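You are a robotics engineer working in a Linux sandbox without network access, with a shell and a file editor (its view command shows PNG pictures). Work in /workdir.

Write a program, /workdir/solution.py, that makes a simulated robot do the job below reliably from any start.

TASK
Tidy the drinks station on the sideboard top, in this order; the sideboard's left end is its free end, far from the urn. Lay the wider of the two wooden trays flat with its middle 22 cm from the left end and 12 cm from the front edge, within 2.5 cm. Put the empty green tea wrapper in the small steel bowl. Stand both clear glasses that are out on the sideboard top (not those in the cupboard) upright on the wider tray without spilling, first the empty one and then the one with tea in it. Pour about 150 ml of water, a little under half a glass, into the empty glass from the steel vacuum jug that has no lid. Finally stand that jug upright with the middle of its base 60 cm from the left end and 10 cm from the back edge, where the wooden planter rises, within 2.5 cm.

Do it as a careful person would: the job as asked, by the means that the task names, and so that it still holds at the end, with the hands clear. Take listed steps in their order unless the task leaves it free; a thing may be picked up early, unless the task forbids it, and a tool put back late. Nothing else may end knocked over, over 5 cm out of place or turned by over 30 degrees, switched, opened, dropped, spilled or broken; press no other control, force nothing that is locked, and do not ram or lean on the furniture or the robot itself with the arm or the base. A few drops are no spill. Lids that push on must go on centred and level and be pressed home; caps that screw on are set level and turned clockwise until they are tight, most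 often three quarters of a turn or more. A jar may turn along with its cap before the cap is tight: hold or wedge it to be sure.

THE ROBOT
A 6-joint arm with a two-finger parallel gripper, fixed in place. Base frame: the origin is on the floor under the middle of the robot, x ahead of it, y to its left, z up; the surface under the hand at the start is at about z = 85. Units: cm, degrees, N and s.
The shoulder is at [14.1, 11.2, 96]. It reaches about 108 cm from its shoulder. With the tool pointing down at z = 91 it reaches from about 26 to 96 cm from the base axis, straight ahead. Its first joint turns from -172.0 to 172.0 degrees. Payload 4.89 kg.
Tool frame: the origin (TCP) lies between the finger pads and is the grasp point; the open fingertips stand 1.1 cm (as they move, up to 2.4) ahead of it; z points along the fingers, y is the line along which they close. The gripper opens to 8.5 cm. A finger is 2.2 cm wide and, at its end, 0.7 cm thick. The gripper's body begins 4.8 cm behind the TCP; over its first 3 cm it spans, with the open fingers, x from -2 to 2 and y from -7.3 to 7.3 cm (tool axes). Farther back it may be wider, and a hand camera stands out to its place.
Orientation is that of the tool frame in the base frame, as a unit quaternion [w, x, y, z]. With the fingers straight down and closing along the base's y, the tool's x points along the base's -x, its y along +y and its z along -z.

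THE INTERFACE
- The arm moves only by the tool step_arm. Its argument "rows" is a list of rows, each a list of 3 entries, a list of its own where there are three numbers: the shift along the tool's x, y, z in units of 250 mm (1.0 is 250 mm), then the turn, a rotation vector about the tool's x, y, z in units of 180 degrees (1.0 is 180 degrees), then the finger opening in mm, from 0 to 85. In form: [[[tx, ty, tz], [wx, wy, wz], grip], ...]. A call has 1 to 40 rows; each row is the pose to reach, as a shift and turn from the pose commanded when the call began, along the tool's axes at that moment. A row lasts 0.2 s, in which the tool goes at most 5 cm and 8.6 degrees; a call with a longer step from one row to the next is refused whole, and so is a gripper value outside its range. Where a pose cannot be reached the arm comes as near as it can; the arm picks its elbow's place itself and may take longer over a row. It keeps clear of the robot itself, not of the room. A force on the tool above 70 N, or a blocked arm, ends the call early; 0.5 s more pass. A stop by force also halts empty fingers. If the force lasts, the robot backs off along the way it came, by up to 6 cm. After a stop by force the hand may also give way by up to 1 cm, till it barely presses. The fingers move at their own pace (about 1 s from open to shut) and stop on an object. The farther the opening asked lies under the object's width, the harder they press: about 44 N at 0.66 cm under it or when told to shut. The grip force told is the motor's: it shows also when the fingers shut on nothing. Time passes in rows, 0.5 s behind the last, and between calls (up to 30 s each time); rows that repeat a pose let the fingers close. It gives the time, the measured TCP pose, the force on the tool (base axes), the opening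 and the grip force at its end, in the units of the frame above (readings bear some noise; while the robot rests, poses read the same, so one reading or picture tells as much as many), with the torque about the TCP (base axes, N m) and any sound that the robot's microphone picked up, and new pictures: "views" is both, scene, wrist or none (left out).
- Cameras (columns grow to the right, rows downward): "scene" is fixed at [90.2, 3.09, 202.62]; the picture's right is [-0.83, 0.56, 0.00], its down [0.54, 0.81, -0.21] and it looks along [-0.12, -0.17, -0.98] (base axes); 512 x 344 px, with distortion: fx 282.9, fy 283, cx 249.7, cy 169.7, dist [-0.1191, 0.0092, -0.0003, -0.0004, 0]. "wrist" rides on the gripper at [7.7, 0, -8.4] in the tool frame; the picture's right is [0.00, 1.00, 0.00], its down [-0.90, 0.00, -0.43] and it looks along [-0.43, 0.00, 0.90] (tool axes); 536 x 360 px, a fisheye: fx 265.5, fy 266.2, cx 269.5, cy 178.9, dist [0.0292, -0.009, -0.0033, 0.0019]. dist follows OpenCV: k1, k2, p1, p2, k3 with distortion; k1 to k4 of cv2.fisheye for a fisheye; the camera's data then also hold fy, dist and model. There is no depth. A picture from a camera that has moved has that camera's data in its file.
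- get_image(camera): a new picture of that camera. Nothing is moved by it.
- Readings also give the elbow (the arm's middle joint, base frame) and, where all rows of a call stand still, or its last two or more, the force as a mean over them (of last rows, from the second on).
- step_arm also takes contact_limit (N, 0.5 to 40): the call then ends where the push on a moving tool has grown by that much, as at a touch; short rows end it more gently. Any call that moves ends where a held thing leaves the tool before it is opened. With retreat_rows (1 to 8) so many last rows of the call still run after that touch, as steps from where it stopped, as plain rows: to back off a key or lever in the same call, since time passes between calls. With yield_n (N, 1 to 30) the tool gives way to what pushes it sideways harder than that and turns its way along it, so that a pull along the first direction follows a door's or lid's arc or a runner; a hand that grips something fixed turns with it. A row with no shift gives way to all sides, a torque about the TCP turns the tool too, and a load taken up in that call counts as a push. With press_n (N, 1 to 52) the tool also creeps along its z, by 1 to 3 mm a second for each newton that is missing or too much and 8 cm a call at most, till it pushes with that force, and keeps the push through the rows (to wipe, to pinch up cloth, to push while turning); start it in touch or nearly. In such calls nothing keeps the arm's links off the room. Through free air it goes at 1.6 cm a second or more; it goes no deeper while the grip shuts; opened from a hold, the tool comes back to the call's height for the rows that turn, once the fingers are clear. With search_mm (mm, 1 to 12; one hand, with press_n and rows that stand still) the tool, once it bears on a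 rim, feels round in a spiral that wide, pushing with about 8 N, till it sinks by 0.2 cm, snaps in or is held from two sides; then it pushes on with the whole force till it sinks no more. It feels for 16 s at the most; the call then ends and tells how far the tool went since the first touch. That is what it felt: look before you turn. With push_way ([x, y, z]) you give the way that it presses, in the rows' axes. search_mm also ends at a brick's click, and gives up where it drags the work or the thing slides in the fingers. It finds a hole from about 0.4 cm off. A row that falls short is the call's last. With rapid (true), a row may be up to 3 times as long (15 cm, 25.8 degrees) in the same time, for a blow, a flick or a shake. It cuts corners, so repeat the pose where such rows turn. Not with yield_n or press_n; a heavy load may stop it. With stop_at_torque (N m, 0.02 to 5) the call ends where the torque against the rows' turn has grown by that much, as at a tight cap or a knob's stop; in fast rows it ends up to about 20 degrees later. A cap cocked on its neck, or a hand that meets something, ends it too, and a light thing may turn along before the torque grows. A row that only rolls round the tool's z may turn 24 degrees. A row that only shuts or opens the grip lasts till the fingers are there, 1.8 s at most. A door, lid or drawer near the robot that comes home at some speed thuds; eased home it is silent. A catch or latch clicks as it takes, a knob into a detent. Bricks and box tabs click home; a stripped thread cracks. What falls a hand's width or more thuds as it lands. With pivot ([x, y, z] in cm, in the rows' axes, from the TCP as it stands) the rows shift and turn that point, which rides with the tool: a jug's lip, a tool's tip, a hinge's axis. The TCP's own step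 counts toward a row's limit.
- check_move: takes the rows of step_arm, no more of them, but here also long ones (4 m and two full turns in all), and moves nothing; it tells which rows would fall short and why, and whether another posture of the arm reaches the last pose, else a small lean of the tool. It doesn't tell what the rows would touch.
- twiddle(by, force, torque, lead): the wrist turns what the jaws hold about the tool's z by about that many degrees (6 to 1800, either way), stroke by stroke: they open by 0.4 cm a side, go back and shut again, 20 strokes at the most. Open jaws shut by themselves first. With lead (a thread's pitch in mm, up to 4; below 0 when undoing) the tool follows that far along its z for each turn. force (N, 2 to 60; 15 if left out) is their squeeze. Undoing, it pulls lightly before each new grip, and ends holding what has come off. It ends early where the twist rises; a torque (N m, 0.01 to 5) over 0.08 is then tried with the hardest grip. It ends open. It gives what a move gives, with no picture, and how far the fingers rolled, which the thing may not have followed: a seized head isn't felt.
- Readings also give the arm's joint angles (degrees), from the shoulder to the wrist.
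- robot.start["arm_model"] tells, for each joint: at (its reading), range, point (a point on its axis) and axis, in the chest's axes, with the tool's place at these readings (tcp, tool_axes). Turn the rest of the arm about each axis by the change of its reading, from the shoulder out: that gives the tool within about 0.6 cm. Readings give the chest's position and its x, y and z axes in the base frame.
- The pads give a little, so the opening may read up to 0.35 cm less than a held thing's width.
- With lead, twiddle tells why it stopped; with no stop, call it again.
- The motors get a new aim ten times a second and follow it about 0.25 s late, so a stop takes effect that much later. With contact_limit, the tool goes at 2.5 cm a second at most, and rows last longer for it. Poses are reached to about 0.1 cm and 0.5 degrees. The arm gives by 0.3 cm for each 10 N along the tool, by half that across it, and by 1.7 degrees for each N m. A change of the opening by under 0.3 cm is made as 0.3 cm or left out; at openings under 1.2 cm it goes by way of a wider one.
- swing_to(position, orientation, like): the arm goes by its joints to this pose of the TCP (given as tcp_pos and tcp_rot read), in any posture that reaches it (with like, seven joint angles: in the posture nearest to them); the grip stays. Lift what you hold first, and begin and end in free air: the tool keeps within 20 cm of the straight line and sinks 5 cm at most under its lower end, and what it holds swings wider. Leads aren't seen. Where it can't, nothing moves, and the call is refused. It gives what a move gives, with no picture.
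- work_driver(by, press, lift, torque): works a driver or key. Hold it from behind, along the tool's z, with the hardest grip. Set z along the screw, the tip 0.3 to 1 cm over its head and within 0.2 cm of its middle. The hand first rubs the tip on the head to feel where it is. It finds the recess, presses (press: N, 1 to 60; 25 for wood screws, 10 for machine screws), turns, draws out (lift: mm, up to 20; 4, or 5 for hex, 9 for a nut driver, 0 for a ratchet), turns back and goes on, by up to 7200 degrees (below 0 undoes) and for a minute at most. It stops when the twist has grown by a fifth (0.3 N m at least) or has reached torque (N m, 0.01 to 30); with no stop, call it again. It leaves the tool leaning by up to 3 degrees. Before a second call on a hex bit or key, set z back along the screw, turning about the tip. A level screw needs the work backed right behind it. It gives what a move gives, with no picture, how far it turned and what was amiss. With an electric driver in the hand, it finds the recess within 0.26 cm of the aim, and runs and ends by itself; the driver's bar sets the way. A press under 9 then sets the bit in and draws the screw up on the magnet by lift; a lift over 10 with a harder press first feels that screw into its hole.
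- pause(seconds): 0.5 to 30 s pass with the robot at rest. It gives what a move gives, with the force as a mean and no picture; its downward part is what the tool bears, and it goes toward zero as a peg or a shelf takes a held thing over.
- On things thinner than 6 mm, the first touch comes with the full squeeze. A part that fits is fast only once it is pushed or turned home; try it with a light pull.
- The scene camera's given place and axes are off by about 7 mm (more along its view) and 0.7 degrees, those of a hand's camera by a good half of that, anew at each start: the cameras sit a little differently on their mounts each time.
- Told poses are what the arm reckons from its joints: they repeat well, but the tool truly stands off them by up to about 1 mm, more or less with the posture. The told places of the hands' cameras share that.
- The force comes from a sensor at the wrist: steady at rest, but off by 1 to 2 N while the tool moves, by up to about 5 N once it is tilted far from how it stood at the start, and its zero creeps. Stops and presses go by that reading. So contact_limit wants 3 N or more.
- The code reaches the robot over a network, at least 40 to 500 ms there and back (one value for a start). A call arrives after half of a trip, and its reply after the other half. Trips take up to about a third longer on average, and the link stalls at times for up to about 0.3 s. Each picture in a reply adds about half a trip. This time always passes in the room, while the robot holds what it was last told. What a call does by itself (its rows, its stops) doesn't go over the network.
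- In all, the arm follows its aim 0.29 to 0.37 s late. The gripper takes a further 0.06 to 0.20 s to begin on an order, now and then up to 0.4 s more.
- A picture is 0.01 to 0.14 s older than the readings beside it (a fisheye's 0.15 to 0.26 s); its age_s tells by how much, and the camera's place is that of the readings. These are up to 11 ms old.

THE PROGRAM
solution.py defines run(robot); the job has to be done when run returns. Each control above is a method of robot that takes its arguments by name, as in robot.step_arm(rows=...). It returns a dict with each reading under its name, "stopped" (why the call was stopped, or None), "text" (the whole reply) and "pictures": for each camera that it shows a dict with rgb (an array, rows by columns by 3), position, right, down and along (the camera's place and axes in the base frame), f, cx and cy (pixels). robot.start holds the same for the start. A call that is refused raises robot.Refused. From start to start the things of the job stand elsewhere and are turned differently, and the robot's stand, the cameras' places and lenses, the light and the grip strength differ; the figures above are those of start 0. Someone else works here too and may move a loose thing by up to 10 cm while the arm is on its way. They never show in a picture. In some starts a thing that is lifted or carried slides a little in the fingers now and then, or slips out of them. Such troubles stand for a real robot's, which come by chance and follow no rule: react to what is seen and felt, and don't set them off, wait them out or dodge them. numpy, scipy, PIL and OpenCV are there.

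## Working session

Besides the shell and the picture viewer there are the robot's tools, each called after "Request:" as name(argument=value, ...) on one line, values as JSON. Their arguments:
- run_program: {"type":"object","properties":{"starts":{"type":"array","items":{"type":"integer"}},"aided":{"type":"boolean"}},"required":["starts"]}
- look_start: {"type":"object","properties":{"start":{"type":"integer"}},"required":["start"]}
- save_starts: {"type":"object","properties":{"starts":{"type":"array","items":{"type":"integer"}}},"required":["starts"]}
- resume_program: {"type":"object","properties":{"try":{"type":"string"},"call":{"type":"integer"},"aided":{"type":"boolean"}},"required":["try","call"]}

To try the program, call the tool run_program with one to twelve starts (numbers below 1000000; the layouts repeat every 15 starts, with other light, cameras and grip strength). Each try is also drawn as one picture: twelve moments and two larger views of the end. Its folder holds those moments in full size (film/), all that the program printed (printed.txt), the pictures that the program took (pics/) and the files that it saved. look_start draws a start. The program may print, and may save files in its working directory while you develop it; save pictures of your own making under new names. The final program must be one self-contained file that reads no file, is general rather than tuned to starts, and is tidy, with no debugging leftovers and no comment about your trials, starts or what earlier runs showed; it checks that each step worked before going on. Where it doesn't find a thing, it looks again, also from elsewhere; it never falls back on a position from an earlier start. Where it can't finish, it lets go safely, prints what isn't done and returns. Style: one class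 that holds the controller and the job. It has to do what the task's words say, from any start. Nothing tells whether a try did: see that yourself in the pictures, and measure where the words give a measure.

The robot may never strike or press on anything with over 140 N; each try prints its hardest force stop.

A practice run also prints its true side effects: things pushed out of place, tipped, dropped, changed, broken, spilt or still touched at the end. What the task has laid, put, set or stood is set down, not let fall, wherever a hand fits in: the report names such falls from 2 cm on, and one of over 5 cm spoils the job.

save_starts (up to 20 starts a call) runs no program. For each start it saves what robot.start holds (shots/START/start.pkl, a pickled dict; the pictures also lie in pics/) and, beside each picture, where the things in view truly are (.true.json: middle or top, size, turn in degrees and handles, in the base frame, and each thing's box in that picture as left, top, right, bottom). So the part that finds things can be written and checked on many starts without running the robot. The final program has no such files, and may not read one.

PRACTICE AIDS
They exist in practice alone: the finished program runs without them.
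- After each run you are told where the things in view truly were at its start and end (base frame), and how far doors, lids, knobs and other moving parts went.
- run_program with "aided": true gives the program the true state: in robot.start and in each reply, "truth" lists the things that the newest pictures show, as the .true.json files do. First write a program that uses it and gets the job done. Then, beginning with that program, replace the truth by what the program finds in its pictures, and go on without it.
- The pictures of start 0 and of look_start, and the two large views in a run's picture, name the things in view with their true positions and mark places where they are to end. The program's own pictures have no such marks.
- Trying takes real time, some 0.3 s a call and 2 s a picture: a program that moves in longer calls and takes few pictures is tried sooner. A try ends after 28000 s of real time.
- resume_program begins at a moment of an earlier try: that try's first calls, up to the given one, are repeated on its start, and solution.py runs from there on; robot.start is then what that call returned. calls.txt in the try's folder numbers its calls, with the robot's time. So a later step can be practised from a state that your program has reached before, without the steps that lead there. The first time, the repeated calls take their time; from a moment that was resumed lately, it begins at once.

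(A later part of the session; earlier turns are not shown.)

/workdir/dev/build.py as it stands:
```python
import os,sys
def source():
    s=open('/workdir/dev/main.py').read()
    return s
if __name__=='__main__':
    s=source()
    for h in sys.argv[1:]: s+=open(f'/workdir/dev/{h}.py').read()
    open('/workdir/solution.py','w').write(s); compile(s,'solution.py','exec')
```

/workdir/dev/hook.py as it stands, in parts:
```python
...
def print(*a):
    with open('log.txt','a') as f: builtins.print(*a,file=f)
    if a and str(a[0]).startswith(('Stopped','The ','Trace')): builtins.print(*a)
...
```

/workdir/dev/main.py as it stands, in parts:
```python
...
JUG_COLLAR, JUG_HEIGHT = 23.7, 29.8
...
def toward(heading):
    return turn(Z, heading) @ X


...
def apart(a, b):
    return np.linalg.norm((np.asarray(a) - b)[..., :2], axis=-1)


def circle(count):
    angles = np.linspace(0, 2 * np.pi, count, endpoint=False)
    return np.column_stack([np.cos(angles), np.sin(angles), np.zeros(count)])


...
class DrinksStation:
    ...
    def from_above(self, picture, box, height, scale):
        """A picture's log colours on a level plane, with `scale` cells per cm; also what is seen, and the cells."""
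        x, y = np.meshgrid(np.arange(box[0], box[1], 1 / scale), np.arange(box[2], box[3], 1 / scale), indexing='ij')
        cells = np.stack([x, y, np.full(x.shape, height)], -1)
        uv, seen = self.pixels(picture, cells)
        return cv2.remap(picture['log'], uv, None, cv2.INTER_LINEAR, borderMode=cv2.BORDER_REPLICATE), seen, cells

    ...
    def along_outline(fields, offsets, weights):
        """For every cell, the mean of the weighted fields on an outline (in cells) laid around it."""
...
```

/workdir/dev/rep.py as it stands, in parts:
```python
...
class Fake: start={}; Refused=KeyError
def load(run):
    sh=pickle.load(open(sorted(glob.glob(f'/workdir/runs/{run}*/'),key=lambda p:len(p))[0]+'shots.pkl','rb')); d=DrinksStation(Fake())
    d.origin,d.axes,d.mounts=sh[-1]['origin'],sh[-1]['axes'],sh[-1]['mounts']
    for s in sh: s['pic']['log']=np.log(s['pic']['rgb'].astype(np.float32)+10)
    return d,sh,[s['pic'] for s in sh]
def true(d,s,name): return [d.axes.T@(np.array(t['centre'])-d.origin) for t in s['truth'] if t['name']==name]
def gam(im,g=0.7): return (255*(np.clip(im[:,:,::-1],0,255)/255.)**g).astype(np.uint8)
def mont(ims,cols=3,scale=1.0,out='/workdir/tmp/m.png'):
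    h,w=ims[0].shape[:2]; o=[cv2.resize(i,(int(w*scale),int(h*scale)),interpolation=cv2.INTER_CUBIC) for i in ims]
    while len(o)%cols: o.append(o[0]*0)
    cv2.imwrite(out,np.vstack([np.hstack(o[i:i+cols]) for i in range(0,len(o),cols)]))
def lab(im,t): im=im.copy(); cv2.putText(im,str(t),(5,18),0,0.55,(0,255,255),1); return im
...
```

```bash
cd /workdir && sed -n 330,660p dev/main.py
```

```text
    def calibrate(self, pictures, box):
        """Corrects both cameras' poses so that the pattern on the top coincides in all pictures."""
        scale, half = 4, 13
        views = []
        for picture in pictures:
            image, seen, cells = self.from_above(picture, box, 0.0, scale)
            pattern = image @ np.float32([1.3, 0.2, -1])
            views.append((ndimage.gaussian_filter(pattern, 1.2) - ndimage.gaussian_filter(pattern, 6), seen))
        matches = []
        for i, j in zip(*np.triu_indices(len(pictures), 1)):
            slack = 20 if pictures[j]['camera'] == 'scene' else 10
            wide = half + slack
            mask = ndimage.minimum_filter(views[i][1] & views[j][1], 2 * half + 9).astype(np.uint8)
            mask[:wide] = mask[-wide:] = mask[:, :wide] = mask[:, -wide:] = 0
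            corners = cv2.goodFeaturesToTrack(views[i][0], 40, 0.04, 9, mask=mask, blockSize=9)
            here, there = [], []
            for c, r in [] if corners is None else corners[:, 0].astype(int):
                fit = cv2.matchTemplate(views[j][0][r - wide:r + wide + 1, c - wide:c + wide + 1],
                                        views[i][0][r - half:r + half + 1, c - half:c + half + 1], cv2.TM_CCOEFF_NORMED)
                if fit.max() > 0.75:
                    here.append(cells[r, c])
                    there.append(cells[r, c] + np.r_[self.summit(fit) - slack, 0] / scale)
            if here:
                matches.append([(pictures[n], (np.array(points) - self.eye(pictures[n])[0]) @ self.eye(pictures[n])[1])
                                for n, points in ((i, here), (j, there))])
        if sum(len(pair[0][1]) for pair in matches) < 30:
            return False

        def on_top(picture, rays, mounts):
            place, axes = self.eye(picture, mounts[:6] if picture['camera'] == 'wrist' else mounts[6:])
            rays = rays @ axes.T
            return place[:2] - rays[:, :2] * place[2] / rays[:, 2:]

        def misfit(mounts):
            gaps = [(on_top(*a, mounts) - on_top(*b, mounts)).ravel() / 0.08 for a, b in matches]
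            return np.concatenate(gaps + [mounts / np.repeat([0.5, 1.0], 6)])

        mounts = np.zeros(12)
        for loss in ('soft_l1', 'cauchy'):
            mounts = optimize.least_squares(misfit, mounts, loss=loss).x
        self.mounts = {'wrist': mounts[:6], 'scene': mounts[6:]}
        return np.median(np.abs(misfit(mounts))) < 1.5

    @staticmethod
    def summit(values):
        """The row and column of a map's highest point, to a fraction of a cell."""
        r, c = np.unravel_index(values.argmax(), values.shape)
        padded = np.pad(values, 1, mode='reflect')
        lines = padded[r:r + 3, c + 1], padded[r + 1, c:c + 3]
        return np.array([r, c]) + [0.5 * (a - b) / (a + b - 2 * top - 1e-9) for a, top, b in lines]

    @staticmethod
    def along_outline(fields, offsets, weights):
        """For every cell, the mean of the weighted fields on an outline (in cells) laid around it."""
        size = int(np.abs(offsets).max()) + 2
        r, c = (np.rint(offsets[:, :2]).astype(int) + size).T
        total = 0
        for field, weight in zip(fields, weights):
            kernel = np.zeros((2 * size + 1,) * 2, np.float32)
            np.add.at(kernel, (r, c), weight / len(offsets))
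            total = total + cv2.filter2D(np.float32(field), -1, kernel, borderType=cv2.BORDER_CONSTANT)
        return total

    def profile(self, pictures, box, axis, blend):
        """A blend of the colours across a box on the top, as the median along the other axis."""
        views = [self.from_above(picture, box, 0.0, 4) for picture in pictures]
        values = np.ma.concatenate([np.ma.array(image @ blend, mask=~seen) for image, seen, _ in views], 1 - axis)
        return views[0][2][..., axis].mean(1 - axis), np.ma.median(values, 1 - axis).filled(np.nan)

    def see_edge(self, pictures, box, axis):
        """The outer side of the wooden frame round the runner: the front edge (axis 0) or the left end (1)."""
        places, wood = self.profile(pictures, box, axis, np.array([1, 0, -1]))
        if axis == 0:
            places, wood = places[::-1], wood[::-1]
        strips = np.lib.stride_tricks.sliding_window_view(wood, 30)
        contrast = strips[:, 12:21].mean(1) - np.maximum(strips[:, :8].mean(1), strips[:, 21:].mean(1))
        contrast = np.nan_to_num(contrast)
        if contrast.max() < 0.25:
            return None
        return np.interp(self.summit(contrast[None])[1] + 20.5, np.arange(len(places)), places)

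    def see_tray(self, pictures, box, width):
        """The middle and the heading of the tray of this width, or None."""
        scale, fields = 3, 0
        for picture in pictures:
            image, seen, cells = self.from_above(picture, np.add(box, [-16, 16, -16, 16]), TRAY_HEIGHT, scale)
            slope = np.array([ndimage.gaussian_filter(image[..., 0], 1.2, order) for order in ((1, 0), (0, 1))])
            fields = fields + np.array([*slope / np.sqrt((slope ** 2).sum(0) + 0.05 ** 2), np.ones(seen.shape)]) * seen
        inside = np.s_[16 * scale:-16 * scale, 16 * scale:-16 * scale]
        fields = fields[:2] / (fields[2] + 0.1)

        def fit(heading):
            points, outward = tray_outline(width, heading)
            return self.along_outline(fields, points * scale, -outward.T[:2])[inside]

        heading = max(range(-90, 90, 5), key=lambda h: fit(h).max())
        heading = max(range(heading - 3, heading + 4), key=lambda h: fit(h).max())
        score = fit(heading)
        if score.max() < 0.4:
            return None
        return np.r_[cells[inside][0, 0, :2] + self.summit(score) / scale, 0], heading

    def see_rims(self, pictures, box, radius, height, faintest, tint=0.0):
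        """The middles of thin bright rings at a height, with their clearness, the clearest first."""
        scale, fields = 6, 0
        for picture in pictures:
            image, seen, cells = self.from_above(picture, np.add(box, [-6, 6, -6, 6]), height, scale)
            grey = image.mean(2)
            bend = np.array([ndimage.gaussian_filter(grey, 1.0, order) for order in ((2, 0), (1, 1), (0, 2))])
            power = (bend ** 2).sum(0)
            clutter = cv2.GaussianBlur(power, (0, 0), scale)
            bend /= np.sqrt(power + 0.5 * clutter + faintest ** 2)
            a, b = (ndimage.gaussian_filter(image[..., 2] - image[..., 0], 1.2, order) for order in ((1, 0), (0, 1)))
            power = a * a + b * b
            bend -= tint * np.array([a * a - b * b, 2 * a * b, b * b - a * a]) / (power + cv2.GaussianBlur(power, (0, 0), scale) + 1e-4)
            fields = fields + np.array([*bend, np.ones(seen.shape)]) * seen
        u, v, _ = circle(180).T
        offsets = circle(180) * radius * scale
        score = self.along_outline(fields[:3], offsets, [-u * u, -2 * u * v, -v * v])
        score /= np.maximum(self.along_outline(fields[3:], offsets, [1.0]), 0.7) + 0.2
        score, cells = (whole[6 * scale:-6 * scale, 6 * scale:-6 * scale] for whole in (score, cells))
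        rims = []
        for _ in range(6):
            place = np.r_[cells[0, 0, :2] + self.summit(score) / scale, 0]
            rims.append((place, score.max()))
            score[apart(cells, place) < 3] = 0
        return rims

    def see_bowl(self, pictures, box):
        place, clearness = self.see_rims(pictures, box, BOWL_RIM, BOWL_HEIGHT, 0.05)[0]
        return place if clearness > 0.32 else None

    def see_glass(self, pictures, box, name):
        """The base of the tea glass or the empty glass, standing on the top or on the wide tray."""
        others = [self.places[other] for other in ('bowl', 'jug') if other in self.places]
        rims = [(place + floor * Z, clearness) for floor in (0.0, TRAY_FLOOR)
                for place, clearness in self.see_rims(pictures, box, GLASS_RIM, GLASS_HEIGHT + floor, 0.008, 0.5)
                if self.on_tray(place) == (floor > 0)]
        for place, clearness in sorted(rims, key=lambda rim: -rim[1]):
            drink = self.colours(pictures, place + circle(30) * 2 + 3 * Z)
            if clearness < 0.36 or not len(drink):
                continue
            is_tea = np.median(drink @ [1, -1.5, 0.5]) > 0.15
            if is_tea == (name == 'tea glass') and all(apart(place, other) > 9 for other in others):
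                return place
        return None

    def on_tray(self, place):
        if 'wide tray' not in self.places:
            return False
        local = (place - self.places['wide tray']) @ turn(Z, self.headings['wide tray'])
        return (np.abs(2 * local[:2] / [TRAY_LENGTH, WIDE_TRAY]) ** 3).sum() < 1

    def see_wrapper(self, pictures, box, least=8.0):
        """The middle and the heading of the largest lime green patch, if it has at least that area."""
        views = [self.from_above(picture, box, 1.2, 4) for picture in pictures]
        votes = sum(seen * ((image @ [-1, 1.5, -0.5] > 0.58) & (image @ [0, 1, -1] > 0.9)) for image, seen, _ in views)
        lime = ndimage.binary_fill_holes(ndimage.binary_closing(votes > 0.5 * sum(view[1] for view in views), iterations=2))
        labels, count = ndimage.label(ndimage.binary_opening(lime))
        areas = np.bincount(labels.ravel())[1:] / 16
        if not count or areas.max() < least:
            return None
        patch = views[0][2][labels == areas.argmax() + 1]
        heading = cv2.minAreaRect(np.float32(patch[:, :2]))[2]
        return patch.mean(0) * [1, 1, 0], (heading + 45) % 90 - 45

    def see(self, name, pictures, box):
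        """Notes where the pictures show a thing within a box, and tells whether they do."""
        if name == 'bowl':
            found = self.see_bowl(pictures, box)
        elif name == 'wrapper':
            found = self.see_wrapper(pictures, box)
        elif 'tray' in name:
            found = self.see_tray(pictures, box, WIDE_TRAY if name == 'wide tray' else NARROW_TRAY)
        else:
            found = self.see_glass(pictures, box, name)
        if isinstance(found, tuple):
            self.places[name], self.headings[name] = found
        elif found is not None:
            self.places[name] = found
        return found is not None

    def search(self, *names):
        """Looks over the whole top for these things, and again from elsewhere for those that it misses."""
        self.rise(22)
        for name in names:
            self.places.pop(name, None)
        for lookouts in LOOKOUTS:
            pictures = [self.look(*lookout) for lookout in lookouts]
            names = [name for name in names if not self.see(name, pictures, WHOLE_TOP)]
            if not names:
                return
        raise RuntimeError('not found: ' + ', '.join(names))

    def hover(self, name, pose_over):
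        """Takes the hand to its pose over a thing, following the thing until a look confirms its place."""
        for _ in range(5):
            expected = self.places[name]
            self.move(*pose_over())
            if not self.see(name, [self.picture()], around(expected, 12)):
                self.search(name)
            elif apart(self.places[name], expected) < 1.2:
                return self.places[name]
        raise RuntimeError(f'no clear view of the {name}')

    def find_sideboard(self):
        """Finds the front left corner roughly, calibrates the cameras there, then measures the edges."""
        self.rise(30)
        self.fingers(85)
        pictures = [self.picture('scene')]
        for x, y in ((42, -15), (36, 15), (52, 25), (50, -30)):
            front = self.see_edge(pictures, (10, 65, -50, 15), 0)
            left = None if front is None else self.see_edge(pictures, (front + 4, front + 28, -5, 75), 1)
            if left is not None:
                break
            pictures = [self.look(x, y, 36, 0, -8), self.picture('scene')]
        else:
            raise RuntimeError('the front left corner is not in view')
        self.origin = np.array([front, left, TOP_HEIGHT])

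        pictures = []
        for height in (27, 33, 23):
            pictures += [self.look(x, y, height + up, heading, lean) for x, y, up, heading, lean in (
                (10, -13, 0, 0, -5), (18, -14, -3, 70, 0), (20, -28, -6, -60, 5), (11, -45, 3, 0, -5))]
            self.move([12, -75, 30], hand())
            self.mounts = {camera: np.zeros(6) for camera in self.mounts}
            if self.calibrate(pictures + [self.picture('scene')], (-3, 40, -70, 3)):
                near, far = (self.see_edge(pictures, (-7, 10, y - 13, y + 13), 0) for y in (-18, -58))
                left = self.see_edge(pictures, (4, 22, -10, 7), 1)
                if None not in (near, far, left):
                    slant = (near - far) / 40
                    self.origin = self.origin + [near + slant * (18 + left), left + slant * 13, 0]
                    self.axes = turn(Z, -np.degrees(np.arctan(slant)))
                    return
        raise RuntimeError('the edges cannot be measured')

    # ---------------------------------------------------------------- tray

    def lay_tray(self):
        """Slides the wide tray to its place under the open fingers, its length along the front edge."""
        self.search('wide tray', 'narrow tray', 'bowl', 'tea glass', 'empty glass', 'wrapper')

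        def over_tray():
            heading = self.tray_heading()
            return self.places['wide tray'] - 6 * toward(heading) + 25 * Z, hand(heading)

        for _ in range(6):
            place = self.hover('wide tray', over_tray)
            heading = self.tray_heading()
            if apart(place, TRAY_GOAL) < 0.8 and abs(abs(heading) - 90) < 6:
                return
            self.move(place + 5 * Z, hand(heading))
            on_floor = self.feel(place + 0.6 * Z) and abs(self.pos[2] - fingertip(85) - TRAY_FLOOR) < 0.4
            self.see('wide tray', [self.picture(), self.picture('scene')], around(place, 11))
            if on_floor and apart(self.places['wide tray'], place) < 2.5:
                self.send([(self.pos, self.ori)] * 4, press_n=20)
                way = self.tray_way(place, heading)
                self.follow([(point + self.pos[2] * Z, hand(h)) for point, h in way], step=1.8, spin=3.5, press_n=20)
                self.places['wide tray'] = self.pos * [1, 1, 0]
                self.headings['wide tray'] = np.degrees(np.arctan2(-self.ori[1, 0], -self.ori[0, 0]))
            self.rise(12)
        raise RuntimeError('the tray does not come to its place')

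    def tray_heading(self):
        """The wide tray's heading, of its two the one that suits the wrist."""
        return (self.headings['wide tray'] + 60) % 180 - 60

    def tray_way(self, start, heading):
        """Of several curved ways for the tray, the straightest that keeps clear of the other things."""
        share = np.linspace(0, 1, 16)[1:]
        others = [place for name, place in self.places.items() if name == 'bowl' or 'glass' in name]
        ways = []
        for bow in np.array([0, 4, -4, 8, 12]) * min(1, apart(start, TRAY_GOAL) / 30):
            for timing in (1, 0.5, 2, 4):
                way = [(start + s * (TRAY_GOAL - start) + bow * np.sin(np.pi * s) * Y, heading + (90 - heading) * s ** timing)
                       for s in share]
                rim = np.vstack([point + tray_outline(WIDE_TRAY, h)[0] for point, h in way])
                gap = min([4.0, -rim[:, 1].max()] + [apart(rim, other).min() - 5 for other in others])
                ways.append((gap - 0.05 * abs(bow) - 0.1 * abs(np.log(timing)), way))
        return max(ways, key=lambda scored: scored[0])[1]

    # ---------------------------------------------------------------- wrapper

    def put_wrapper_away(self):
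        """Pinches the wrapper up, lays it in the bowl and looks whether it lies there."""
        def over(name):
            return lambda: (self.places[name] + 3 * X + 16 * Z, hand())

        for _ in range(6):
            self.fingers(85)
            self.hover('bowl', over('bowl'))
            place = self.hover('wrapper', over('wrapper'))
            self.move(place + 8 * Z, hand(self.headings['wrapper']))
            self.feel(place + 0.6 * Z, step=0.6)
            floor, ori = self.pos - (fingertip(85) - 0.05) * Z, self.ori
            # The fingertips skim the floor and stop short of shut, so the wrapper is folded, not crushed.
            openings = np.repeat([76, 66, 56, 44, 30, 9], 2)
            self.send([(floor + fingertip(opening) * Z, ori) for opening in openings], openings)
            self.fingers(9)
            self.holding = 'wrapper'
            self.move(self.pos + 9 * Z, step=2)
            if self.drop_in_bowl():
                del self.places['wrapper']
                return
            self.search('wrapper', 'bowl')
        raise RuntimeError('the wrapper does not stay in the bowl')

    def drop_in_bowl(self):
        """Lets the wrapper go low inside the bowl, and tells whether it is seen there afterwards."""
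        def over_bowl():
            return self.places['bowl'] + 5 * X + 15 * Z, hand()

        for _ in range(4):
            bowl = self.hover('bowl', over_bowl)
            self.move(bowl + 10 * Z)
            if not self.feel(bowl + 4.2 * Z, limit=5, step=0.6) or self.pos[2] < 5.5:
                break
            self.rise(14)
        self.fingers(50)
        self.holding = None
        self.move(self.pos + 7 * Z, step=1.5)
        self.fingers(85)
        bowl = self.hover('bowl', over_bowl)
        found = self.see_wrapper([self.picture()], around(bowl, 9), least=6)
        return found is not None and apart(found[0], bowl) < 3.5

    # ---------------------------------------------------------------- glasses

    def glass_hold(self, base, lean):
        """The hand's pose for a pinch on the right side of the rim of a glass standing there."""
        heading = self.lean_to(base)[0]
```

```bash
cd /workdir && sed -n 660,960p dev/main.py; cat dev/hook.py
```

```text
        heading = self.lean_to(base)[0]
        ori = turn(Z, heading) @ turn(X, GLASS_WALL_LEAN) @ hand(0, lean)
        return base + toward(heading - 90) * (GLASS_RIM - 0.15) + (GLASS_HEIGHT - 1) * Z, ori

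    def glass_spot(self, name):
        side = 1 if name == 'empty glass' else -1
        return self.places['wide tray'] + side * 6.8 * toward(self.tray_heading()) + TRAY_FLOOR * Z

    def glass_stands(self, name):
        """Looks from three sides whether a glass stands on its half of the tray."""
        x, y, _ = spot = self.glass_spot(name)
        self.rise(20)
        pictures = [self.look(x + dx, y + dy, 23, heading, 0) for dx, dy, heading in ((6, 0, 0), (8, -13, 20), (0, 7, -15))]
        self.see('wide tray', pictures, around(self.places['wide tray'], 12))
        return self.see(name, pictures, around(spot, 6)) and apart(self.places[name], self.glass_spot(name)) < 2

    def stand_glass(self, name):
        """Carries a glass by its rim, low over the top, to its half of the tray."""
        doubted = None
        for _ in range(7):
            self.search('bowl', *dict.fromkeys([name, 'tea glass']))
            place, spot = self.places[name], self.glass_spot(name)
            if apart(place, spot) > 2:
                lean = max(10, self.lean_to(place)[1])
                pos, ori = self.glass_hold(place, lean)
                self.fingers(42)
                self.move(pos - 15 * ori[:, 2], ori)
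                self.move(pos - 6.5 * ori[:, 2], ori)
                # One close picture can miss a clear glass, so a place that a second search confirms is trusted.
                seen = self.see_glass([self.picture()], around(place, 3), name)
                if (seen is None or apart(seen, place) > 1.2) and (doubted is None or apart(doubted, place) > 1):
                    doubted = place
                    continue
                if not self.feel(pos, step=0.6) and 0.25 < self.fingers(0) < 1.2:
                    self.holding = name
                    path = self.route(place, spot, 4.3, ignore=[name])
                    self.follow([self.glass_hold(point, lean) for point in path], step=2.6, spin=4)
                self.release_glass()
                place = self.pos
            if apart(place, spot) < 10 and self.glass_stands(name):
                return
        raise RuntimeError(f'the {name} does not come to stand on the tray')

    def release_glass(self):
        if self.holding and self.state['grip_width'] > 0.25:
            self.feel(self.pos * [1, 1, 0] + (GLASS_HEIGHT - 2) * Z, limit=3.5, step=0.2)
        self.fingers(30)
        self.holding = None
        self.move(self.pos - 8 * self.ori[:, 2], step=2)

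    # ---------------------------------------------------------------- jug

    def fit_jug(self, pictures, base, ori, pivot, spread):
        """Fits the jug's contours to the pictures' edges, from a guess that may be off by about `spread`
        (shifts along, and turns about, the jug's axes at a pivot). Gives base, axes and how well they match."""
        offsets = np.linspace(-3, 3, 151)
        spread, moved = np.array(spread, float), np.zeros(6)
        for width in (1.0, 0.3):
            edges, rates = [], []
            for picture in pictures:
                points, outward, black = jug_outline((self.eye(picture)[0] - base) @ ori)
                uv, seen = self.pixels(picture, base + (points[:, None] + offsets[:, None] * outward[:, None]) @ ori.T)
                keep = seen[:, 60:91].all(1)
                if not keep.any():
                    continue
                blur = max(1.5, len(offsets) / np.median(np.linalg.norm(uv[:, -1] - uv[:, 0], axis=1)))
                colours = cv2.remap(picture['log'], uv, None, cv2.INTER_LINEAR, borderMode=cv2.BORDER_REPLICATE)
                slope = ndimage.gaussian_filter1d(colours, blur, axis=1, order=1) * blur
                tint = slope - slope.mean(2, keepdims=True)
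                steel = np.hypot(0.5 * slope.mean(2), 1.5 * np.linalg.norm(tint, axis=2))
                edges.append((np.arcsinh(np.where(black[:, None], slope.mean(2), steel) / 0.08) * seen)[keep])
                rates.append(np.hstack([outward, np.radians(np.cross(points - pivot, outward))])[keep])
            if not edges:
                return base, ori, 0.0
            edges, rates = np.vstack(edges), np.vstack(rates)
            best, scatter = np.zeros(6), np.diag((width * spread) ** 2)
            for blur in (5, 4, 3, 2, 1, 1, 0.5):
                trials = best + self.random.standard_normal((4000, 6)) @ np.linalg.cholesky(scatter).T
                columns = np.clip(np.rint(75 + 25 * trials @ rates.T).astype(int), 0, 150)
                softened = ndimage.gaussian_filter1d(ndimage.maximum_filter1d(edges, int(blur * width) + 1), blur * width / 2)
                match = softened[np.arange(len(edges)), columns].sum(1)
                top = trials[np.argsort(match - 1.5 * (((moved + trials) / spread) ** 2).sum(1))[-60:]]
                best, scatter = top.mean(0), 2 * np.cov(top.T) + np.diag((0.005 * spread) ** 2)
            turned = ori @ turn(best[3:], 1)
            base, ori, moved = base + ori @ (pivot + best[:3]) - turned @ pivot, turned, moved + best
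        return base, ori, match.max() / len(edges)

    def see_jug(self, pictures, place, heading):
        """Notes the standing jug's place and spout heading, refined from a guess, if the pictures bear it out."""
        base, ori, match = self.fit_jug(pictures, place, turn(Z, heading), np.zeros(3), (1.0, 1.0, 0.01, 0.01, 0.01, 8))
        if match < 0.8:
            return False
        self.places['jug'], self.headings['jug'] = base * [1, 1, 0], np.degrees(np.arctan2(ori[1, 0], ori[0, 0]))
        return True

    def find_jug(self):
        """Finds the jug without a lid by its dark mouth from above, then takes its measure from the side."""
        self.fingers(85)
        for y in (-35, -70, -15):
            self.rise(25)
            self.move([14, y, 30], hand())
            above = self.picture('scene')
            image, seen, cells = self.from_above(above, (16, 80, -110, 8), JUG_HEIGHT, 3)
            light = np.where(seen, np.minimum(image.max(2), np.median(image.max(2)) + 0.3), np.median(image.max(2)))
            ring = {radius: self.along_outline([light], circle(40) * radius * 3, [1.0]) for radius in (1.5, 3, 4.3, 7)}
            darkness = ring[7] - 0.6 * ring[4.3] - 0.2 * (ring[3] + ring[1.5])
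            darkness[(cells[..., 0] > 73) | (cells[..., 1] > 0) | (apart(cells, self.pos) < 14)] = 0
            for _ in range(2):
                place = np.r_[cells[0, 0, :2] + self.summit(darkness) / 3, 0]
                darkness[apart(cells, place) < 8] = 0
                pictures = [above] + [self.look(min(place[0] - back, 45), place[1] - aside, 35, heading, lean)
                                      for back, aside, heading, lean in ((29, 2, 5, 35), (25, 17, 35, 38))]

                def handle_light(heading):
                    return self.colours(pictures, place + JUG_HANDLE @ turn(Z, heading).T).mean()

                if self.see_jug(pictures, place, min(range(-180, 180, 3), key=handle_light)):
                    return
        raise RuntimeError('the jug without a lid is not found')

    @staticmethod
    def jug_hold(base, ori):
        """The hand's pose on the jug's handle, one finger inside the loop, coming from the side and above."""
        tool = ori @ turn(Y, -6) @ hand(90, 50)
        return base + ori @ JUG_GRASP - 0.4 * tool[:, 2], tool

    def weigh(self, seconds):
        """The time and the mean upward force on the tool over a rest."""
        self.state = self.robot.pause(seconds=seconds)
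        return self.state['time'] - seconds / 2, self.state['mean force'][2]

    def take_jug(self):
        """Takes the jug by its handle, lifts it a little and weighs it."""
        for _ in range(5):
            self.find_jug()
            self.fingers(36)
            for back in (17, 9):
                expected = self.places['jug']
                pos, ori = self.jug_hold(expected, turn(Z, self.headings['jug']))
                if back > 10:
                    self.move(pos - back * ori[:, 2] + 6 * Z, ori)
                if (self.feel(pos - back * ori[:, 2], limit=5, step=0.6)
                        or not self.see_jug([self.picture(), self.picture('scene')], expected, self.headings['jug'])
                        or apart(self.places['jug'], expected) > 1.2):
                    break
            else:
                base, upright = self.places['jug'], turn(Z, self.headings['jug'])
                pos, ori = self.jug_hold(base, upright)
                self.move(pos - 8 * ori[:, 2], ori)
                if not self.feel(pos, limit=6, step=0.6):
                    empty = self.weigh(0.5)[1]
                    if 0.9 < self.fingers(0) < 2.6:
                        self.holding = 'jug'
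                        self.jug_in_hand = (base - self.pos) @ self.ori, self.ori.T @ upright
                        self.follow([(self.pos + 2.2 * Z, self.ori)], step=0.8)
                        self.jug_weight = empty - self.weigh(0.5)[1]
                        if self.jug_weight > 4 and self.track_jug():
                            return
            self.release_jug()
        raise RuntimeError('the jug cannot be taken by its handle')

    def jug_pose(self, pos=None, ori=None):
        """The held jug's base and axes, with the hand where it is or at another pose."""
        pos, ori = (self.pos, self.ori) if pos is None else (pos, ori)
        return pos + ori @ self.jug_in_hand[0], ori @ self.jug_in_hand[1]

    def track_jug(self):
        """Measures how the jug hangs in the fingers now, and tells whether it is still there."""
        if self.state['grip_width'] < 0.6:
            return False
        pictures = [self.picture(), self.picture('scene')]
        base, ori, match = self.fit_jug(pictures, *self.jug_pose(), JUG_GRASP, (0.15, 0.3, 0.4, 2.5, 3.5, 4))
        if match > 0.6:
            self.jug_in_hand = (base - self.pos) @ self.ori, self.ori.T @ ori
        return True

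    def level_hold(self, base, heading):
        """The hand's pose that holds the jug upright with its base there."""
        ori = self.jug_hold(base, turn(Z, heading))[1]
        axis = ori @ self.jug_in_hand[1][:, 2]
        ori = turn(np.cross(axis, Z), np.degrees(1)) @ ori
        return base - ori @ self.jug_in_hand[0], ori

    def carry_jug(self, goal, heading):
        """Carries the jug upright and low to a place; tells whether it is still in the hand there."""
        base, ori = self.jug_pose()
        first = np.degrees(np.arctan2(-self.ori[0, 2], self.ori[1, 2]))
        path = self.route(base, goal, 7.0, ignore=['jug']) + 0.3 * Z
        headings = first + (heading - first) * np.clip(np.linspace(-0.1, 1.2, len(path)), 0, 1)
        stopped = self.follow([self.level_hold(*pose) for pose in zip(path, headings)], step=2.4, spin=5)
        return not stopped and self.track_jug()

    def release_jug(self):
        """Lowers the jug until the top bears it, opens the fingers and draws them out of the handle."""
        if self.holding and self.state['grip_width'] > 0.6:
            base = self.jug_pose()[0]
            heading = np.degrees(np.arctan2(-self.ori[0, 2], self.ori[1, 2]))
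            self.follow([self.level_hold(base, heading)], step=1, spin=3)
            self.feel(self.pos - (base[2] + 1.5) * Z, limit=max(4, 0.6 * self.jug_weight), step=0.15)
        self.fingers(36)
        self.holding = None
        self.move(self.pos - 12 * self.ori[:, 2], step=1.5)
        self.rise(33)
        self.move([min(self.pos[0], 42), min(self.pos[1], -12), 33])

    def pour_hold(self, lip, tilt):
        """The hand's pose that has the jug's lip over a point, as low as the things under the jug allow."""
        ori = self.jug_hold(lip, turn(Z, POUR_HEADING) @ turn(Y, tilt))[1]
        base, axes = self.jug_pose(np.zeros(3), ori)
        pos = (lip - base - axes @ JUG_LIP) * [1, 1, 0]
        levels = np.linspace(0, JUG_HEIGHT, 31)
        rings = [circle(24) * np.interp(level, JUG_LEVELS, JUG_RADII) + level * Z for level in levels]
        skin = pos + base + np.vstack(rings + [JUG_LIP]) @ axes.T
        ground = np.where(skin[:, 1] < 2, np.where(skin[:, 0] < 24, TRAY_HEIGHT, 0), -8.0)
        for name in ('empty glass', 'tea glass'):
            ground[apart(skin, self.places[name]) < GLASS_RIM + 1.2] = GLASS_HEIGHT + TRAY_FLOOR
        return pos + ((ground - skin[:, 2]).max() + 1.5) * Z, ori

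    def swing_jug(self, stations):
        """Takes the jug through stations of (lip's place, tilt); it has to arrive."""
        poses = [self.pour_hold(a[0] + share * (b[0] - a[0]), a[1] + share * (b[1] - a[1]))
                 for a, b in zip(stations, stations[1:]) for share in np.linspace(0, 1, 7)[1:]]
        heights = np.array([pos[2] for pos, _ in poses])
        lifts = np.r_[(ndimage.maximum_filter1d(heights, 3) - heights)[:-1], 0]
        stopped = self.follow([(pos + lift * Z, ori) for (pos, ori), lift in zip(poses, lifts)], step=2.4, spin=4)
        if stopped:
            raise RuntimeError(f'the jug did not get through ({stopped})')

    def pour_water(self):
        """Brings the jug's lip over the empty glass from the free end, pours, and rights the jug again."""
        self.find_back_edge()
        if not self.glass_stands('empty glass'):
            self.stand_glass('empty glass')
        waiting = np.array([33.0, -11.0, 0.0])
        for _ in range(4):
            self.take_jug()
            if self.carry_jug(waiting, POUR_HEADING):
                break
            self.release_jug()
        else:
            raise RuntimeError('the jug does not stay in the hand')
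        way = toward(POUR_HEADING)
        lip = self.places['empty glass'] - 2.0 * way
        stations = [(waiting + JUG_LIP[0] * way, 0), (lip - 8 * way + 13 * X, 25), (lip - 5 * way, 45)]
        self.swing_jug(stations)
        try:
            self.dose(lip)
        finally:
            if self.state['grip_width'] > 0.6:
                self.swing_jug([(lip, self.hand_tilt())] + stations[::-1])

    def hand_tilt(self):
        """How far the hand is tipped for pouring."""
        tipped = turn(Z, -POUR_HEADING) @ self.ori @ self.jug_hold(np.zeros(3), np.eye(3))[1].T
        return np.degrees(np.arctan2(tipped[0, 2], tipped[2, 2]))

    def dose(self, lip):
        self.track_jug()

    def stand_jug(self):
        """Stands the jug at its place before the planter and checks it there."""
        goal = np.array([self.depth - JUG_FROM_BACK, -JUG_FROM_LEFT, 0])
        for _ in range(4):
            if not self.holding:
                self.take_jug()
            if self.track_jug() and self.carry_jug(goal + [-3, 9, 0], -90):
                self.follow([self.level_hold(goal + 1.4 * Z, -90)], step=1.2, spin=3)
                self.track_jug()
                self.follow([self.level_hold(goal + 1.0 * Z, -90)], step=1.2, spin=3)
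            self.release_jug()
            self.find_jug()
            if apart(self.places['jug'], goal) < 1.6:
                return
        raise RuntimeError('the jug does not come to stand at its place')

    def find_back_edge(self):
        """Measures the top's depth: the planter's redder wood begins at the back edge."""
        pictures = []
        for y in (-40, -55, -28):
            pictures.append(self.look(45, y, 27, 0, 22))
            depths, redness = self.profile(pictures, (58, 88, -62, -24), 0, np.array([1, -1, 0]))
            rise = np.nan_to_num(np.convolve(redness, np.repeat([1, -1], 6) / 6, 'valid'))
            if rise.max() > 0.06:
                self.depth = np.interp(self.summit(rise[None])[1] + 5.5, np.arange(len(depths)), depths)
                return
        raise RuntimeError('the back edge is not in view')

    def let_go(self):
        """Sets down whatever is still held and takes the hand away."""
        if self.holding and 'glass' in self.holding:
            self.release_glass()
        elif self.holding == 'jug':
            self.release_jug()
        self.rise(30)
        self.fingers(85)


def run(robot):
    DrinksStation(robot).run()


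import pickle, traceback, time
np.set_printoptions(precision=2, suppress=True, linewidth=170)
class Dev(DrinksStation):
    shots=[]; step=''
    def tt(self): return '%6.1f'%self.state['time']
    def picture(self,camera='wrist'):
        r=self.robot.get_image(camera=camera); p=dict(r['pictures'][camera],camera=camera,grip=self.grip)
        self.truth=r.get('truth') or []
        self.shots.append(dict(pic=dict(p),truth=self.truth,origin=self.origin,axes=self.axes,mounts=self.mounts,pos=self.pos,ori=self.ori,t=self.state['time'],holding=self.holding,held=self.jug_in_hand))
        p['log']=np.log(np.asarray(p['rgb'],np.float32)+10); p['n']=len(self.shots)-1
        return p
    def true(self,name):
        n={'wide tray':'wide wooden tray','bowl':'steel bowl','wrapper':'empty tea wrapper','jug':'open vacuum jug'}.get(name,'glass' if 'glass' in name else name)
        return [(self.axes.T@(np.array(t['centre'])-self.origin),t) for s in self.shots[-6:] for t in s['truth'] if t['name']==n]
    def see(self,name,pictures,box):
        ok=super().see(name,pictures,box); T=self.true(name); e=''
        if ok and T:
            c,t=min(T,key=lambda c:apart(c[0],self.places[name])); e='err %.2f'%apart(c,self.places[name])+(' TILT %s'%t['tilt'] if t.get('tilt') else '')
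        print(self.tt(),'see',name,pictures[0]['n'],len(pictures),self.places[name][:2] if ok else 'MISSED',round(self.headings.get(name,0)),e)
        return ok
    def send(self,poses,grips=None,**o):
        s=super().send(poses,grips,**o)
        if s: print(self.tt(),'   stop',self.pos,'w',self.state['grip_width'],'F',self.state['ft_force'],s[:55])
        return s
    def calibrate(self,*a):
        ok=super().calibrate(*a); print('calib',ok,self.mounts); return ok
    def find_sideboard(self):
        super().find_sideboard(); T=[t for t in self.robot.start.get('truth',[]) if t['name']=='sideboard top']
        print('origin',self.origin,'slant %.2f'%np.degrees(self.axes[1,0]),self.origin[:2]-np.array(T[0]['top'][:2])-[-37.4,98.5] if T else '')
    def fingers(self,o):
        w=super().fingers(o)
        if o==0: print(self.tt(),'shut',w,self.state['grip_force'])
        return w
    def fit_jug(self,pics,*a):
        t=time.process_time(); b,o,m=super().fit_jug(pics,*a); T=self.true('jug'); e=''
        if T:
            c,tr=T[-1]; h=self.axes.T@(np.array(tr['handles'][0])-self.origin) if 'handles' in tr else c*np.nan
            e='errC %s errH %s true tilt %s'%(b+o@[-2.23,0,14.9]-c,b+o@[-10.45,0,21]-h,tr['tilt'])
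        print(self.tt(),'jug',[p['n'] for p in pics],b,'hd %.0f tilt %.1f m %.2f'%(np.degrees(np.arctan2(-o[0,1],o[1,1])),np.degrees(np.arccos(o[2,2])),m),e)
        return b,o,m
    def take_jug(self):
        super().take_jug(); print(self.tt(),'WEIGHT %.2f'%self.jug_weight,self.state['grip_width'])
    def find_back_edge(self):
        super().find_back_edge(); print('depth %.2f'%self.depth)
import builtins
def print(*a):
    with open('log.txt','a') as f: builtins.print(*a,file=f)
    if a and str(a[0]).startswith(('Stopped','The ','Trace')): builtins.print(*a)
def run(robot):
    d=Dev(robot)
    try: d.run()
    except Exception: print(traceback.format_exc())
    print('end',d.tt())
    pickle.dump(d.shots,open('shots.pkl','wb'))
```

```bash
cd /workdir && ls runs | tail -8; tail -12 runs/016_start5/log.txt | cut -c1-200; tail -22 runs/016_start5/calls.txt | cut -c1-200; cat dev/base.py | head -80
```

```text
013_start28
014_start11
015_start1
015_start11
015_start3
015_start4
016_start11
016_start5
 158.7 see empty glass 26 3 [ 13.89 -15.5 ] 0 err 0.13
 174.7 see bowl 29 5 [ 17.58 -46.61] 0 err 0.18
 174.7 see tea glass 29 5 [ 43.45 -59.96] 0 err 0.10
 186.8 shut 0.57 31.7
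 196.5    stop [ 13.47 -33.02   8.42] w 0.57 F [0.4, -0.7, -2.8] stopped in row 15: the force on the tool changed by as 
 207.5 see wide tray 35 3 [ 12.84 -22.04] -92 err 0.18
 207.5 see tea glass 35 3 [ 12.81 -28.69] 0 err 0.12
depth 74.87
 219.3 see wide tray 39 3 [ 12.71 -22.03] -91 err 0.07
 219.3 see empty glass 39 3 [ 13.87 -15.51] 0 err 0.11
Stopped: the hand did not get through (the pose is out of reach). Not done: pouring the water; standing the jug in its place
end  234.2
105 203.1 s step_arm
106 203.2 s get_image
107 205.0 s step_arm
108 205.1 s get_image
109 207.5 s step_arm
110 207.7 s get_image
111 211.3 s step_arm
112 211.4 s get_image
113 214.8 s step_arm
114 214.9 s get_image
115 216.8 s step_arm
116 216.9 s get_image
117 219.3 s step_arm
118 219.4 s get_image
119 221.9 s step_arm
120 222.9 s step_arm
121 225.9 s step_arm
122 226.1 s get_image
123 230.7 s step_arm
124 230.8 s get_image
125 232.7 s step_arm
126 234.2 s step_arm
import numpy as np, cv2, pickle, json
from scipy.spatial.transform import Rotation as Rot
np.set_printoptions(precision=2, suppress=True, linewidth=160)

def rot(axis, deg):
    a=np.asarray(axis,float)
    return Rot.from_rotvec(a/np.linalg.norm(a)*np.radians(deg)).as_matrix()
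X,Y,Z=np.eye(3)
DOWN=np.array([[-1.,0,0],[0,1,0],[0,0,-1]])
def tool(yaw=0,pitch=0,roll=0):
    """yaw: heading of the lean; pitch: lean of the fingers from straight down toward the heading; roll about tool z (0: camera behind/below)"""
    return rot(Z,yaw)@rot(Y,-pitch)@DOWN@rot(Z,roll)
def quat(R):
    x,y,z,w=Rot.from_matrix(R).as_quat(); return [float(w),float(x),float(y),float(z)]
def mat(q):
    return Rot.from_quat([q[1],q[2],q[3],q[0]]).as_matrix()

class Arm:
    def __init__(s,start):
        m=start['arm_model']; s.at=np.array(m['at']); s.pt=np.array(m['point'])+np.array(start['chest position']); s.ax=np.array(m['axis'])
        s.rng=np.array(m['range']); s.tcp=np.array(m['tcp'])+np.array(start['chest position']); s.R=np.array(m['tool_axes']).T
        s.use=[0,1,3,4,5,6]
    def fk(s,q):
        R=np.eye(3); t=np.zeros(3); pts=[];axs=[]
        for i in s.use:
            p=R@s.pt[i]+t; a=R@s.ax[i]; pts.append(p); axs.append(a/np.linalg.norm(a))
            Q=rot(a,q[i]-s.at[i]); R=Q@R; t=Q@(t-p)+p
        return R@s.tcp+t,R@s.R,np.array(pts),np.array(axs)
    def ik(s,p,R,q0,it=60):
        q=np.array(q0,float)
        for _ in range(it):
            pp,RR,pts,axs=s.fk(q)
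            e=np.r_[(p-pp)/30,Rot.from_matrix(R@RR.T).as_rotvec()]
            if np.linalg.norm(e)<1e-4: break
            J=np.vstack([np.cross(axs,pp-pts).T/30,axs.T])
            d=J.T@np.linalg.solve(J@J.T+1e-4*np.eye(6),e)
            d*=min(1,0.3/np.abs(d).max())
            q[s.use]+=np.degrees(d)
        return q,np.linalg.norm(e)

class Ctl:
    def __init__(s,robot):
        s.robot=robot; s.st=robot.start; s.grip=85; s.shots=[]
    @property
    def p(s): return np.array(s.st['tcp_pos'],float)
    @property
    def R(s): return mat(s.st['tcp_rot'])
    def rows(s,poses,grip=None):
        p0,R0=s.p,s.R
        if grip is not None: s.grip=grip
        return [[(R0.T@(p-p0)/25).tolist(),(Rot.from_matrix(R0.T@R).as_rotvec()/np.pi).tolist(),float(s.grip)] for p,R in poses]
    def move(s,p=None,R=None,grip=None,step=4.0,turn=7.0,views='none',hold=0,smooth=False,**kw):
        p0,R0=s.p,s.R
        p=p0 if p is None else np.array(p,float); R=R0 if R is None else R
        w=Rot.from_matrix(R0.T@R).as_rotvec()
        n=max(1,int(np.ceil((1.5 if smooth else 1)*max(np.linalg.norm(p-p0)/step,np.degrees(np.linalg.norm(w))/turn))))
        ts=np.arange(1,n+1)/n
        if smooth: ts=ts*ts*(3-2*ts)
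        poses=[(p0+t*(p-p0),R0@Rot.from_rotvec(w*t).as_matrix()) for t in ts]+[(p,R)]*hold
        while poses:
            part,poses=poses[:40],poses[40:]
            s.st=s.robot.step_arm(rows=s.rows(part,grip),views='none' if poses else views,**kw)
            if s.st['stopped']: print('  stopped:',s.st['stopped']); break
        return s.st
    def swing(s,p,R,like=None):
        kw={} if like is None else dict(like=[float(v) for v in like])
        s.st=s.robot.swing_to(position=[float(v) for v in p],orientation=quat(R),**kw)
    def show(s,tag=''):
        t=s.st
        print(tag,'t',t['time'],'p',t['tcp_pos'],'F',t['ft_force'],'T',t['ft_torque'],'w',t['grip_width'],t['grip_force'],'q',t['joint angles'],t['stopped'] or '')
    def snap(s,cam='wrist',tag=''):
        r=s.robot.get_image(camera=cam)
        s.shots.append((tag,cam,r['pictures'][cam],r.get('truth'),dict(p=s.p,R=s.R)))
        return r
    def save(s):
        pickle.dump(s.shots,open('shots.pkl','wb'))
def find(truth,name):
    if isinstance(truth,dict): truth=truth.get('things',truth)
    return [t for t in truth if t['name']==name]
def tip(w):
```

```bash
cd /workdir && cat > /tmp/a.py <<'E'
import pickle,numpy as np
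np.set_printoptions(precision=2,suppress=True,linewidth=160)
sh=pickle.load(open('runs/016_start5/shots.pkl','rb'))
for i,s in list(enumerate(sh))[-5:]:
    print(i,s['t'],s['pic']['camera'],s['pos'],s['ori'][:,2],s['origin'])
print([ (t['name'],t['centre']) for t in sh[-1]['truth'] if 'jug' in t['name']])
print([ (t['name'],t['centre']) for t in sh[-2]['truth'] if 'jug' in t['name']])
E
python /tmp/a.py; ls runs/016_start5 shots/5; cat dev/rep.py
```

```text
39 214.8 wrist [ 19.09 -15.15  23.18] [ 0.    0.01 -1.  ] [36.77 40.99 85.  ]
40 216.8 wrist [ 21.13 -28.3   23.01] [-0. -0. -1.] [36.77 40.99 85.  ]
41 219.3 wrist [13.  -8.2 23. ] [ 0.  0. -1.] [36.77 40.99 85.  ]
42 225.9 scene [ 13.88 -34.98  30.03] [-0. -0. -1.] [36.77 40.99 85.  ]
43 230.7 wrist [ 37.07 -85.72  35.02] [ 0.57  0.05 -0.82] [36.77 40.99 85.  ]
runs/016_start5:
calls.txt
film
film.png
log.txt
pics
printed.txt
shots.pkl
solution.py

shots/5:
pics
start.pkl
import pickle,glob,sys,numpy as np,cv2,time
np.set_printoptions(precision=2, suppress=True, linewidth=170)
exec(open('/workdir/dev/build.py').read().split('if __name__')[0]); exec(source())
class Fake: start={}; Refused=KeyError
def load(run):
    sh=pickle.load(open(sorted(glob.glob(f'/workdir/runs/{run}*/'),key=lambda p:len(p))[0]+'shots.pkl','rb')); d=DrinksStation(Fake())
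    d.origin,d.axes,d.mounts=sh[-1]['origin'],sh[-1]['axes'],sh[-1]['mounts']
    for s in sh: s['pic']['log']=np.log(s['pic']['rgb'].astype(np.float32)+10)
    return d,sh,[s['pic'] for s in sh]
def true(d,s,name): return [d.axes.T@(np.array(t['centre'])-d.origin) for t in s['truth'] if t['name']==name]
def gam(im,g=0.7): return (255*(np.clip(im[:,:,::-1],0,255)/255.)**g).astype(np.uint8)
def mont(ims,cols=3,scale=1.0,out='/workdir/tmp/m.png'):
    h,w=ims[0].shape[:2]; o=[cv2.resize(i,(int(w*scale),int(h*scale)),interpolation=cv2.INTER_CUBIC) for i in ims]
    while len(o)%cols: o.append(o[0]*0)
    cv2.imwrite(out,np.vstack([np.hstack(o[i:i+cols]) for i in range(0,len(o),cols)]))
def lab(im,t): im=im.copy(); cv2.putText(im,str(t),(5,18),0,0.55,(0,255,255),1); return im
if __name__=='__main__':
    d,sh,P=load(sys.argv[1]); mont([lab(gam(P[int(i)]['rgb']),i) for i in sys.argv[2].split(',')],int(sys.argv[3]) if len(sys.argv)>3 else 3,float(sys.argv[4]) if len(sys.argv)>4 else 1)Traceback (most recent call last):
  File "/tmp/a.py", line 6, in <module>
    print([ (t['name'],t['centre']) for t in sh[-1]['truth'] if 'jug' in t['name']])
                       ~^^^^^^^^^^
KeyError: 'centre'
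```

```bash
cd /workdir && python dev/rep.py 016_start5 42,43 2 1.4 && cat > /tmp/a.py <<'E'
import pickle,numpy as np
np.set_printoptions(precision=2,suppress=True,linewidth=160)
sh=pickle.load(open('runs/016_start5/shots.pkl','rb'))
s=sh[42]
for t in s['truth']:
    if 'centre' in t and t['centre'][2]>88: print(t['name'],np.array(t['centre'])-s['origin'],t.get('size'))
print(s['pic']['position'])
E
python /tmp/a.py
```

```text
glass [ 13.73 -15.49   5.1 ] [9.4, 9.2, 8.6]
glass [ 12.63 -28.69   5.1 ] [9.4, 9.2, 8.6]
open vacuum jug [65.23 -8.29 14.9 ] [18.2, 13.3, 29.8]
[ 81.81  30.07 198.81]
```

View /workdir/tmp/m.png

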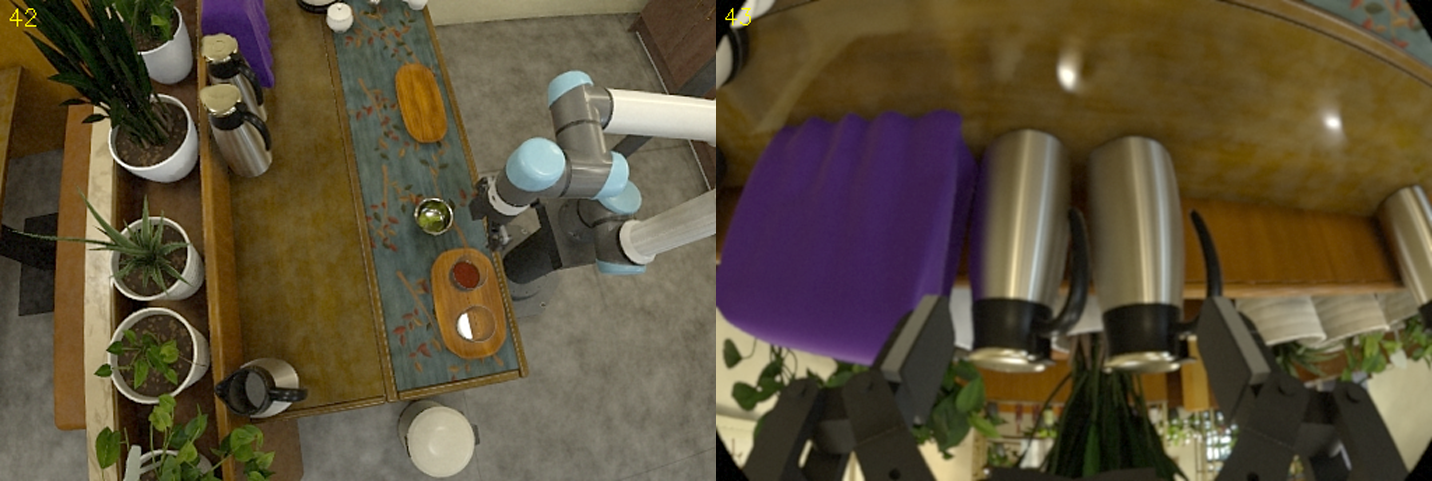

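```bash
cd /workdir && ls shots/5/pics && cat > /tmp/a.py <<'E'
exec(open('dev/rep.py').read().split("if __name__=='__main__':\n    d,")[0])
import json
cases=[]
for n in range(20):
    st=pickle.load(open(f'shots/{n}/start.pkl','rb')); T=json.load(open(glob.glob(f'shots/{n}/pics/*scene*.true.json')[0]))
    T=T if isinstance(T,list) else T['things']
    top=[t for t in T if t['name']=='sideboard top'][0]['top']; J=[t for t in T if t['name']=='open vacuum jug']
    d=DrinksStation(Fake()); d.origin=np.array([top[0]-37.2,top[1]+98.2,85])
    p=dict(st['pictures']['scene'],camera='scene',grip=85); p['log']=np.log(p['rgb'].astype(np.float32)+10)
    if not J: print(n,'no jug in view'); continue
    J=J[0]; ax=np.array(J['centre'])-d.origin+2.23*toward(J['turn']-180 if 'turn' in J else J['yaw']-180); ax[2]=0
    cases.append((n,d,p,ax,(J.get('turn',J.get('yaw'))-180+180)%360-180))
pickle.dump([(n,d.origin,p,ax,h) for n,d,p,ax,h in cases],open('tmp/jugcases.pkl','wb'))
ims=[]
for n,d,p,ax,h in cases:
    image,seen,cells=d.from_above(p,(16,80,-110,8),JUG_HEIGHT,3)
    light = np.where(seen, np.minimum(image.max(2), np.median(image.max(2)) + 0.3), np.median(image.max(2)))
    ring = {radius: d.along_outline([light], circle(40) * radius * 3, [1.0]) for radius in (1.5, 3, 4.3, 7)}
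    darkness = ring[7] - 0.6 * ring[4.3] - 0.2 * (ring[3] + ring[1.5])
    darkness[(cells[..., 0] > 73) | (cells[..., 1] > 0)] = 0
    near=apart(cells,ax)<4
    far=apart(cells,ax)>8
    o=np.where(far,darkness,0)
    print(n,ax[:2],round(h),'true %.2f other %.2f at'%(darkness[near].max(),o.max()),cells.reshape(-1,3)[o.argmax()][:2])
    im,_,_=d.from_above(p,(ax[0]-14,ax[0]+14,ax[1]-14,ax[1]+14),JUG_HEIGHT,7)
    ims.append(lab(gam(np.exp(im)-10,0.6),n))
mont(ims,7)
E
python /tmp/a.py
```

```text
000_scene.json
000_scene.png
000_scene.true.json
000_wrist.json
000_wrist.png
000_wrist.true.json
0 [67.47 -8.5 ] -13 true 1.04 other 0.64 at [ 65.   -84.33]
1 [67.47 -8.5 ] -13 true 1.05 other 0.48 at [ 65.67 -85.  ]
2 [67.47 -8.5 ] -13 true 1.13 other 0.58 at [ 69. -86.]
3 [67.47 -8.5 ] -13 true 0.66 other 0.86 at [ 65.67 -86.67]
4 [67.47 -8.5 ] -13 true 0.95 other 0.64 at [ 63.67 -83.33]
5 [67.47 -8.5 ] -13 true 0.79 other 0.84 at [ 64. -84.]
6 [67.47 -8.5 ] -13 true 0.99 other 0.63 at [ 68.33 -83.67]
7 [67.47 -8.5 ] -13 true 0.74 other 0.76 at [ 68.33 -85.67]
8 [67.47 -8.5 ] -13 true 0.36 other 0.54 at [ 64.   -84.67]
9 [67.47 -8.5 ] -13 true 1.30 other 0.56 at [ 66.33 -84.  ]
10 [67.47 -8.5 ] -13 true 0.66 other 0.79 at [ 66.67 -83.67]
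11 [67.47 -8.5 ] -13 true 0.81 other 0.65 at [ 66.33 -85.  ]
12 [67.47 -8.5 ] -13 true 0.84 other 0.72 at [ 68.33 -89.  ]
13 [67.47 -8.5 ] -13 true 1.30 other 0.57 at [ 64.67 -82.67]
14 [67.47 -8.5 ] -13 true 0.81 other 0.63 at [ 67. -86.]
15 [67.47 -8.5 ] -13 true 0.62 other 0.70 at [ 66.67 -86.  ]
16 [67.47 -8.5 ] -13 true 1.02 other 0.58 at [ 66.   -84.67]
17 [67.47 -8.5 ] -13 true 1.10 other 0.59 at [ 67.   -84.33]
18 [67.47 -8.5 ] -13 true 0.70 other 0.49 at [ 64.   -84.67]
19 [67.47 -8.5 ] -13 true 1.18 other 0.53 at [ 65.67 -84.67]
```

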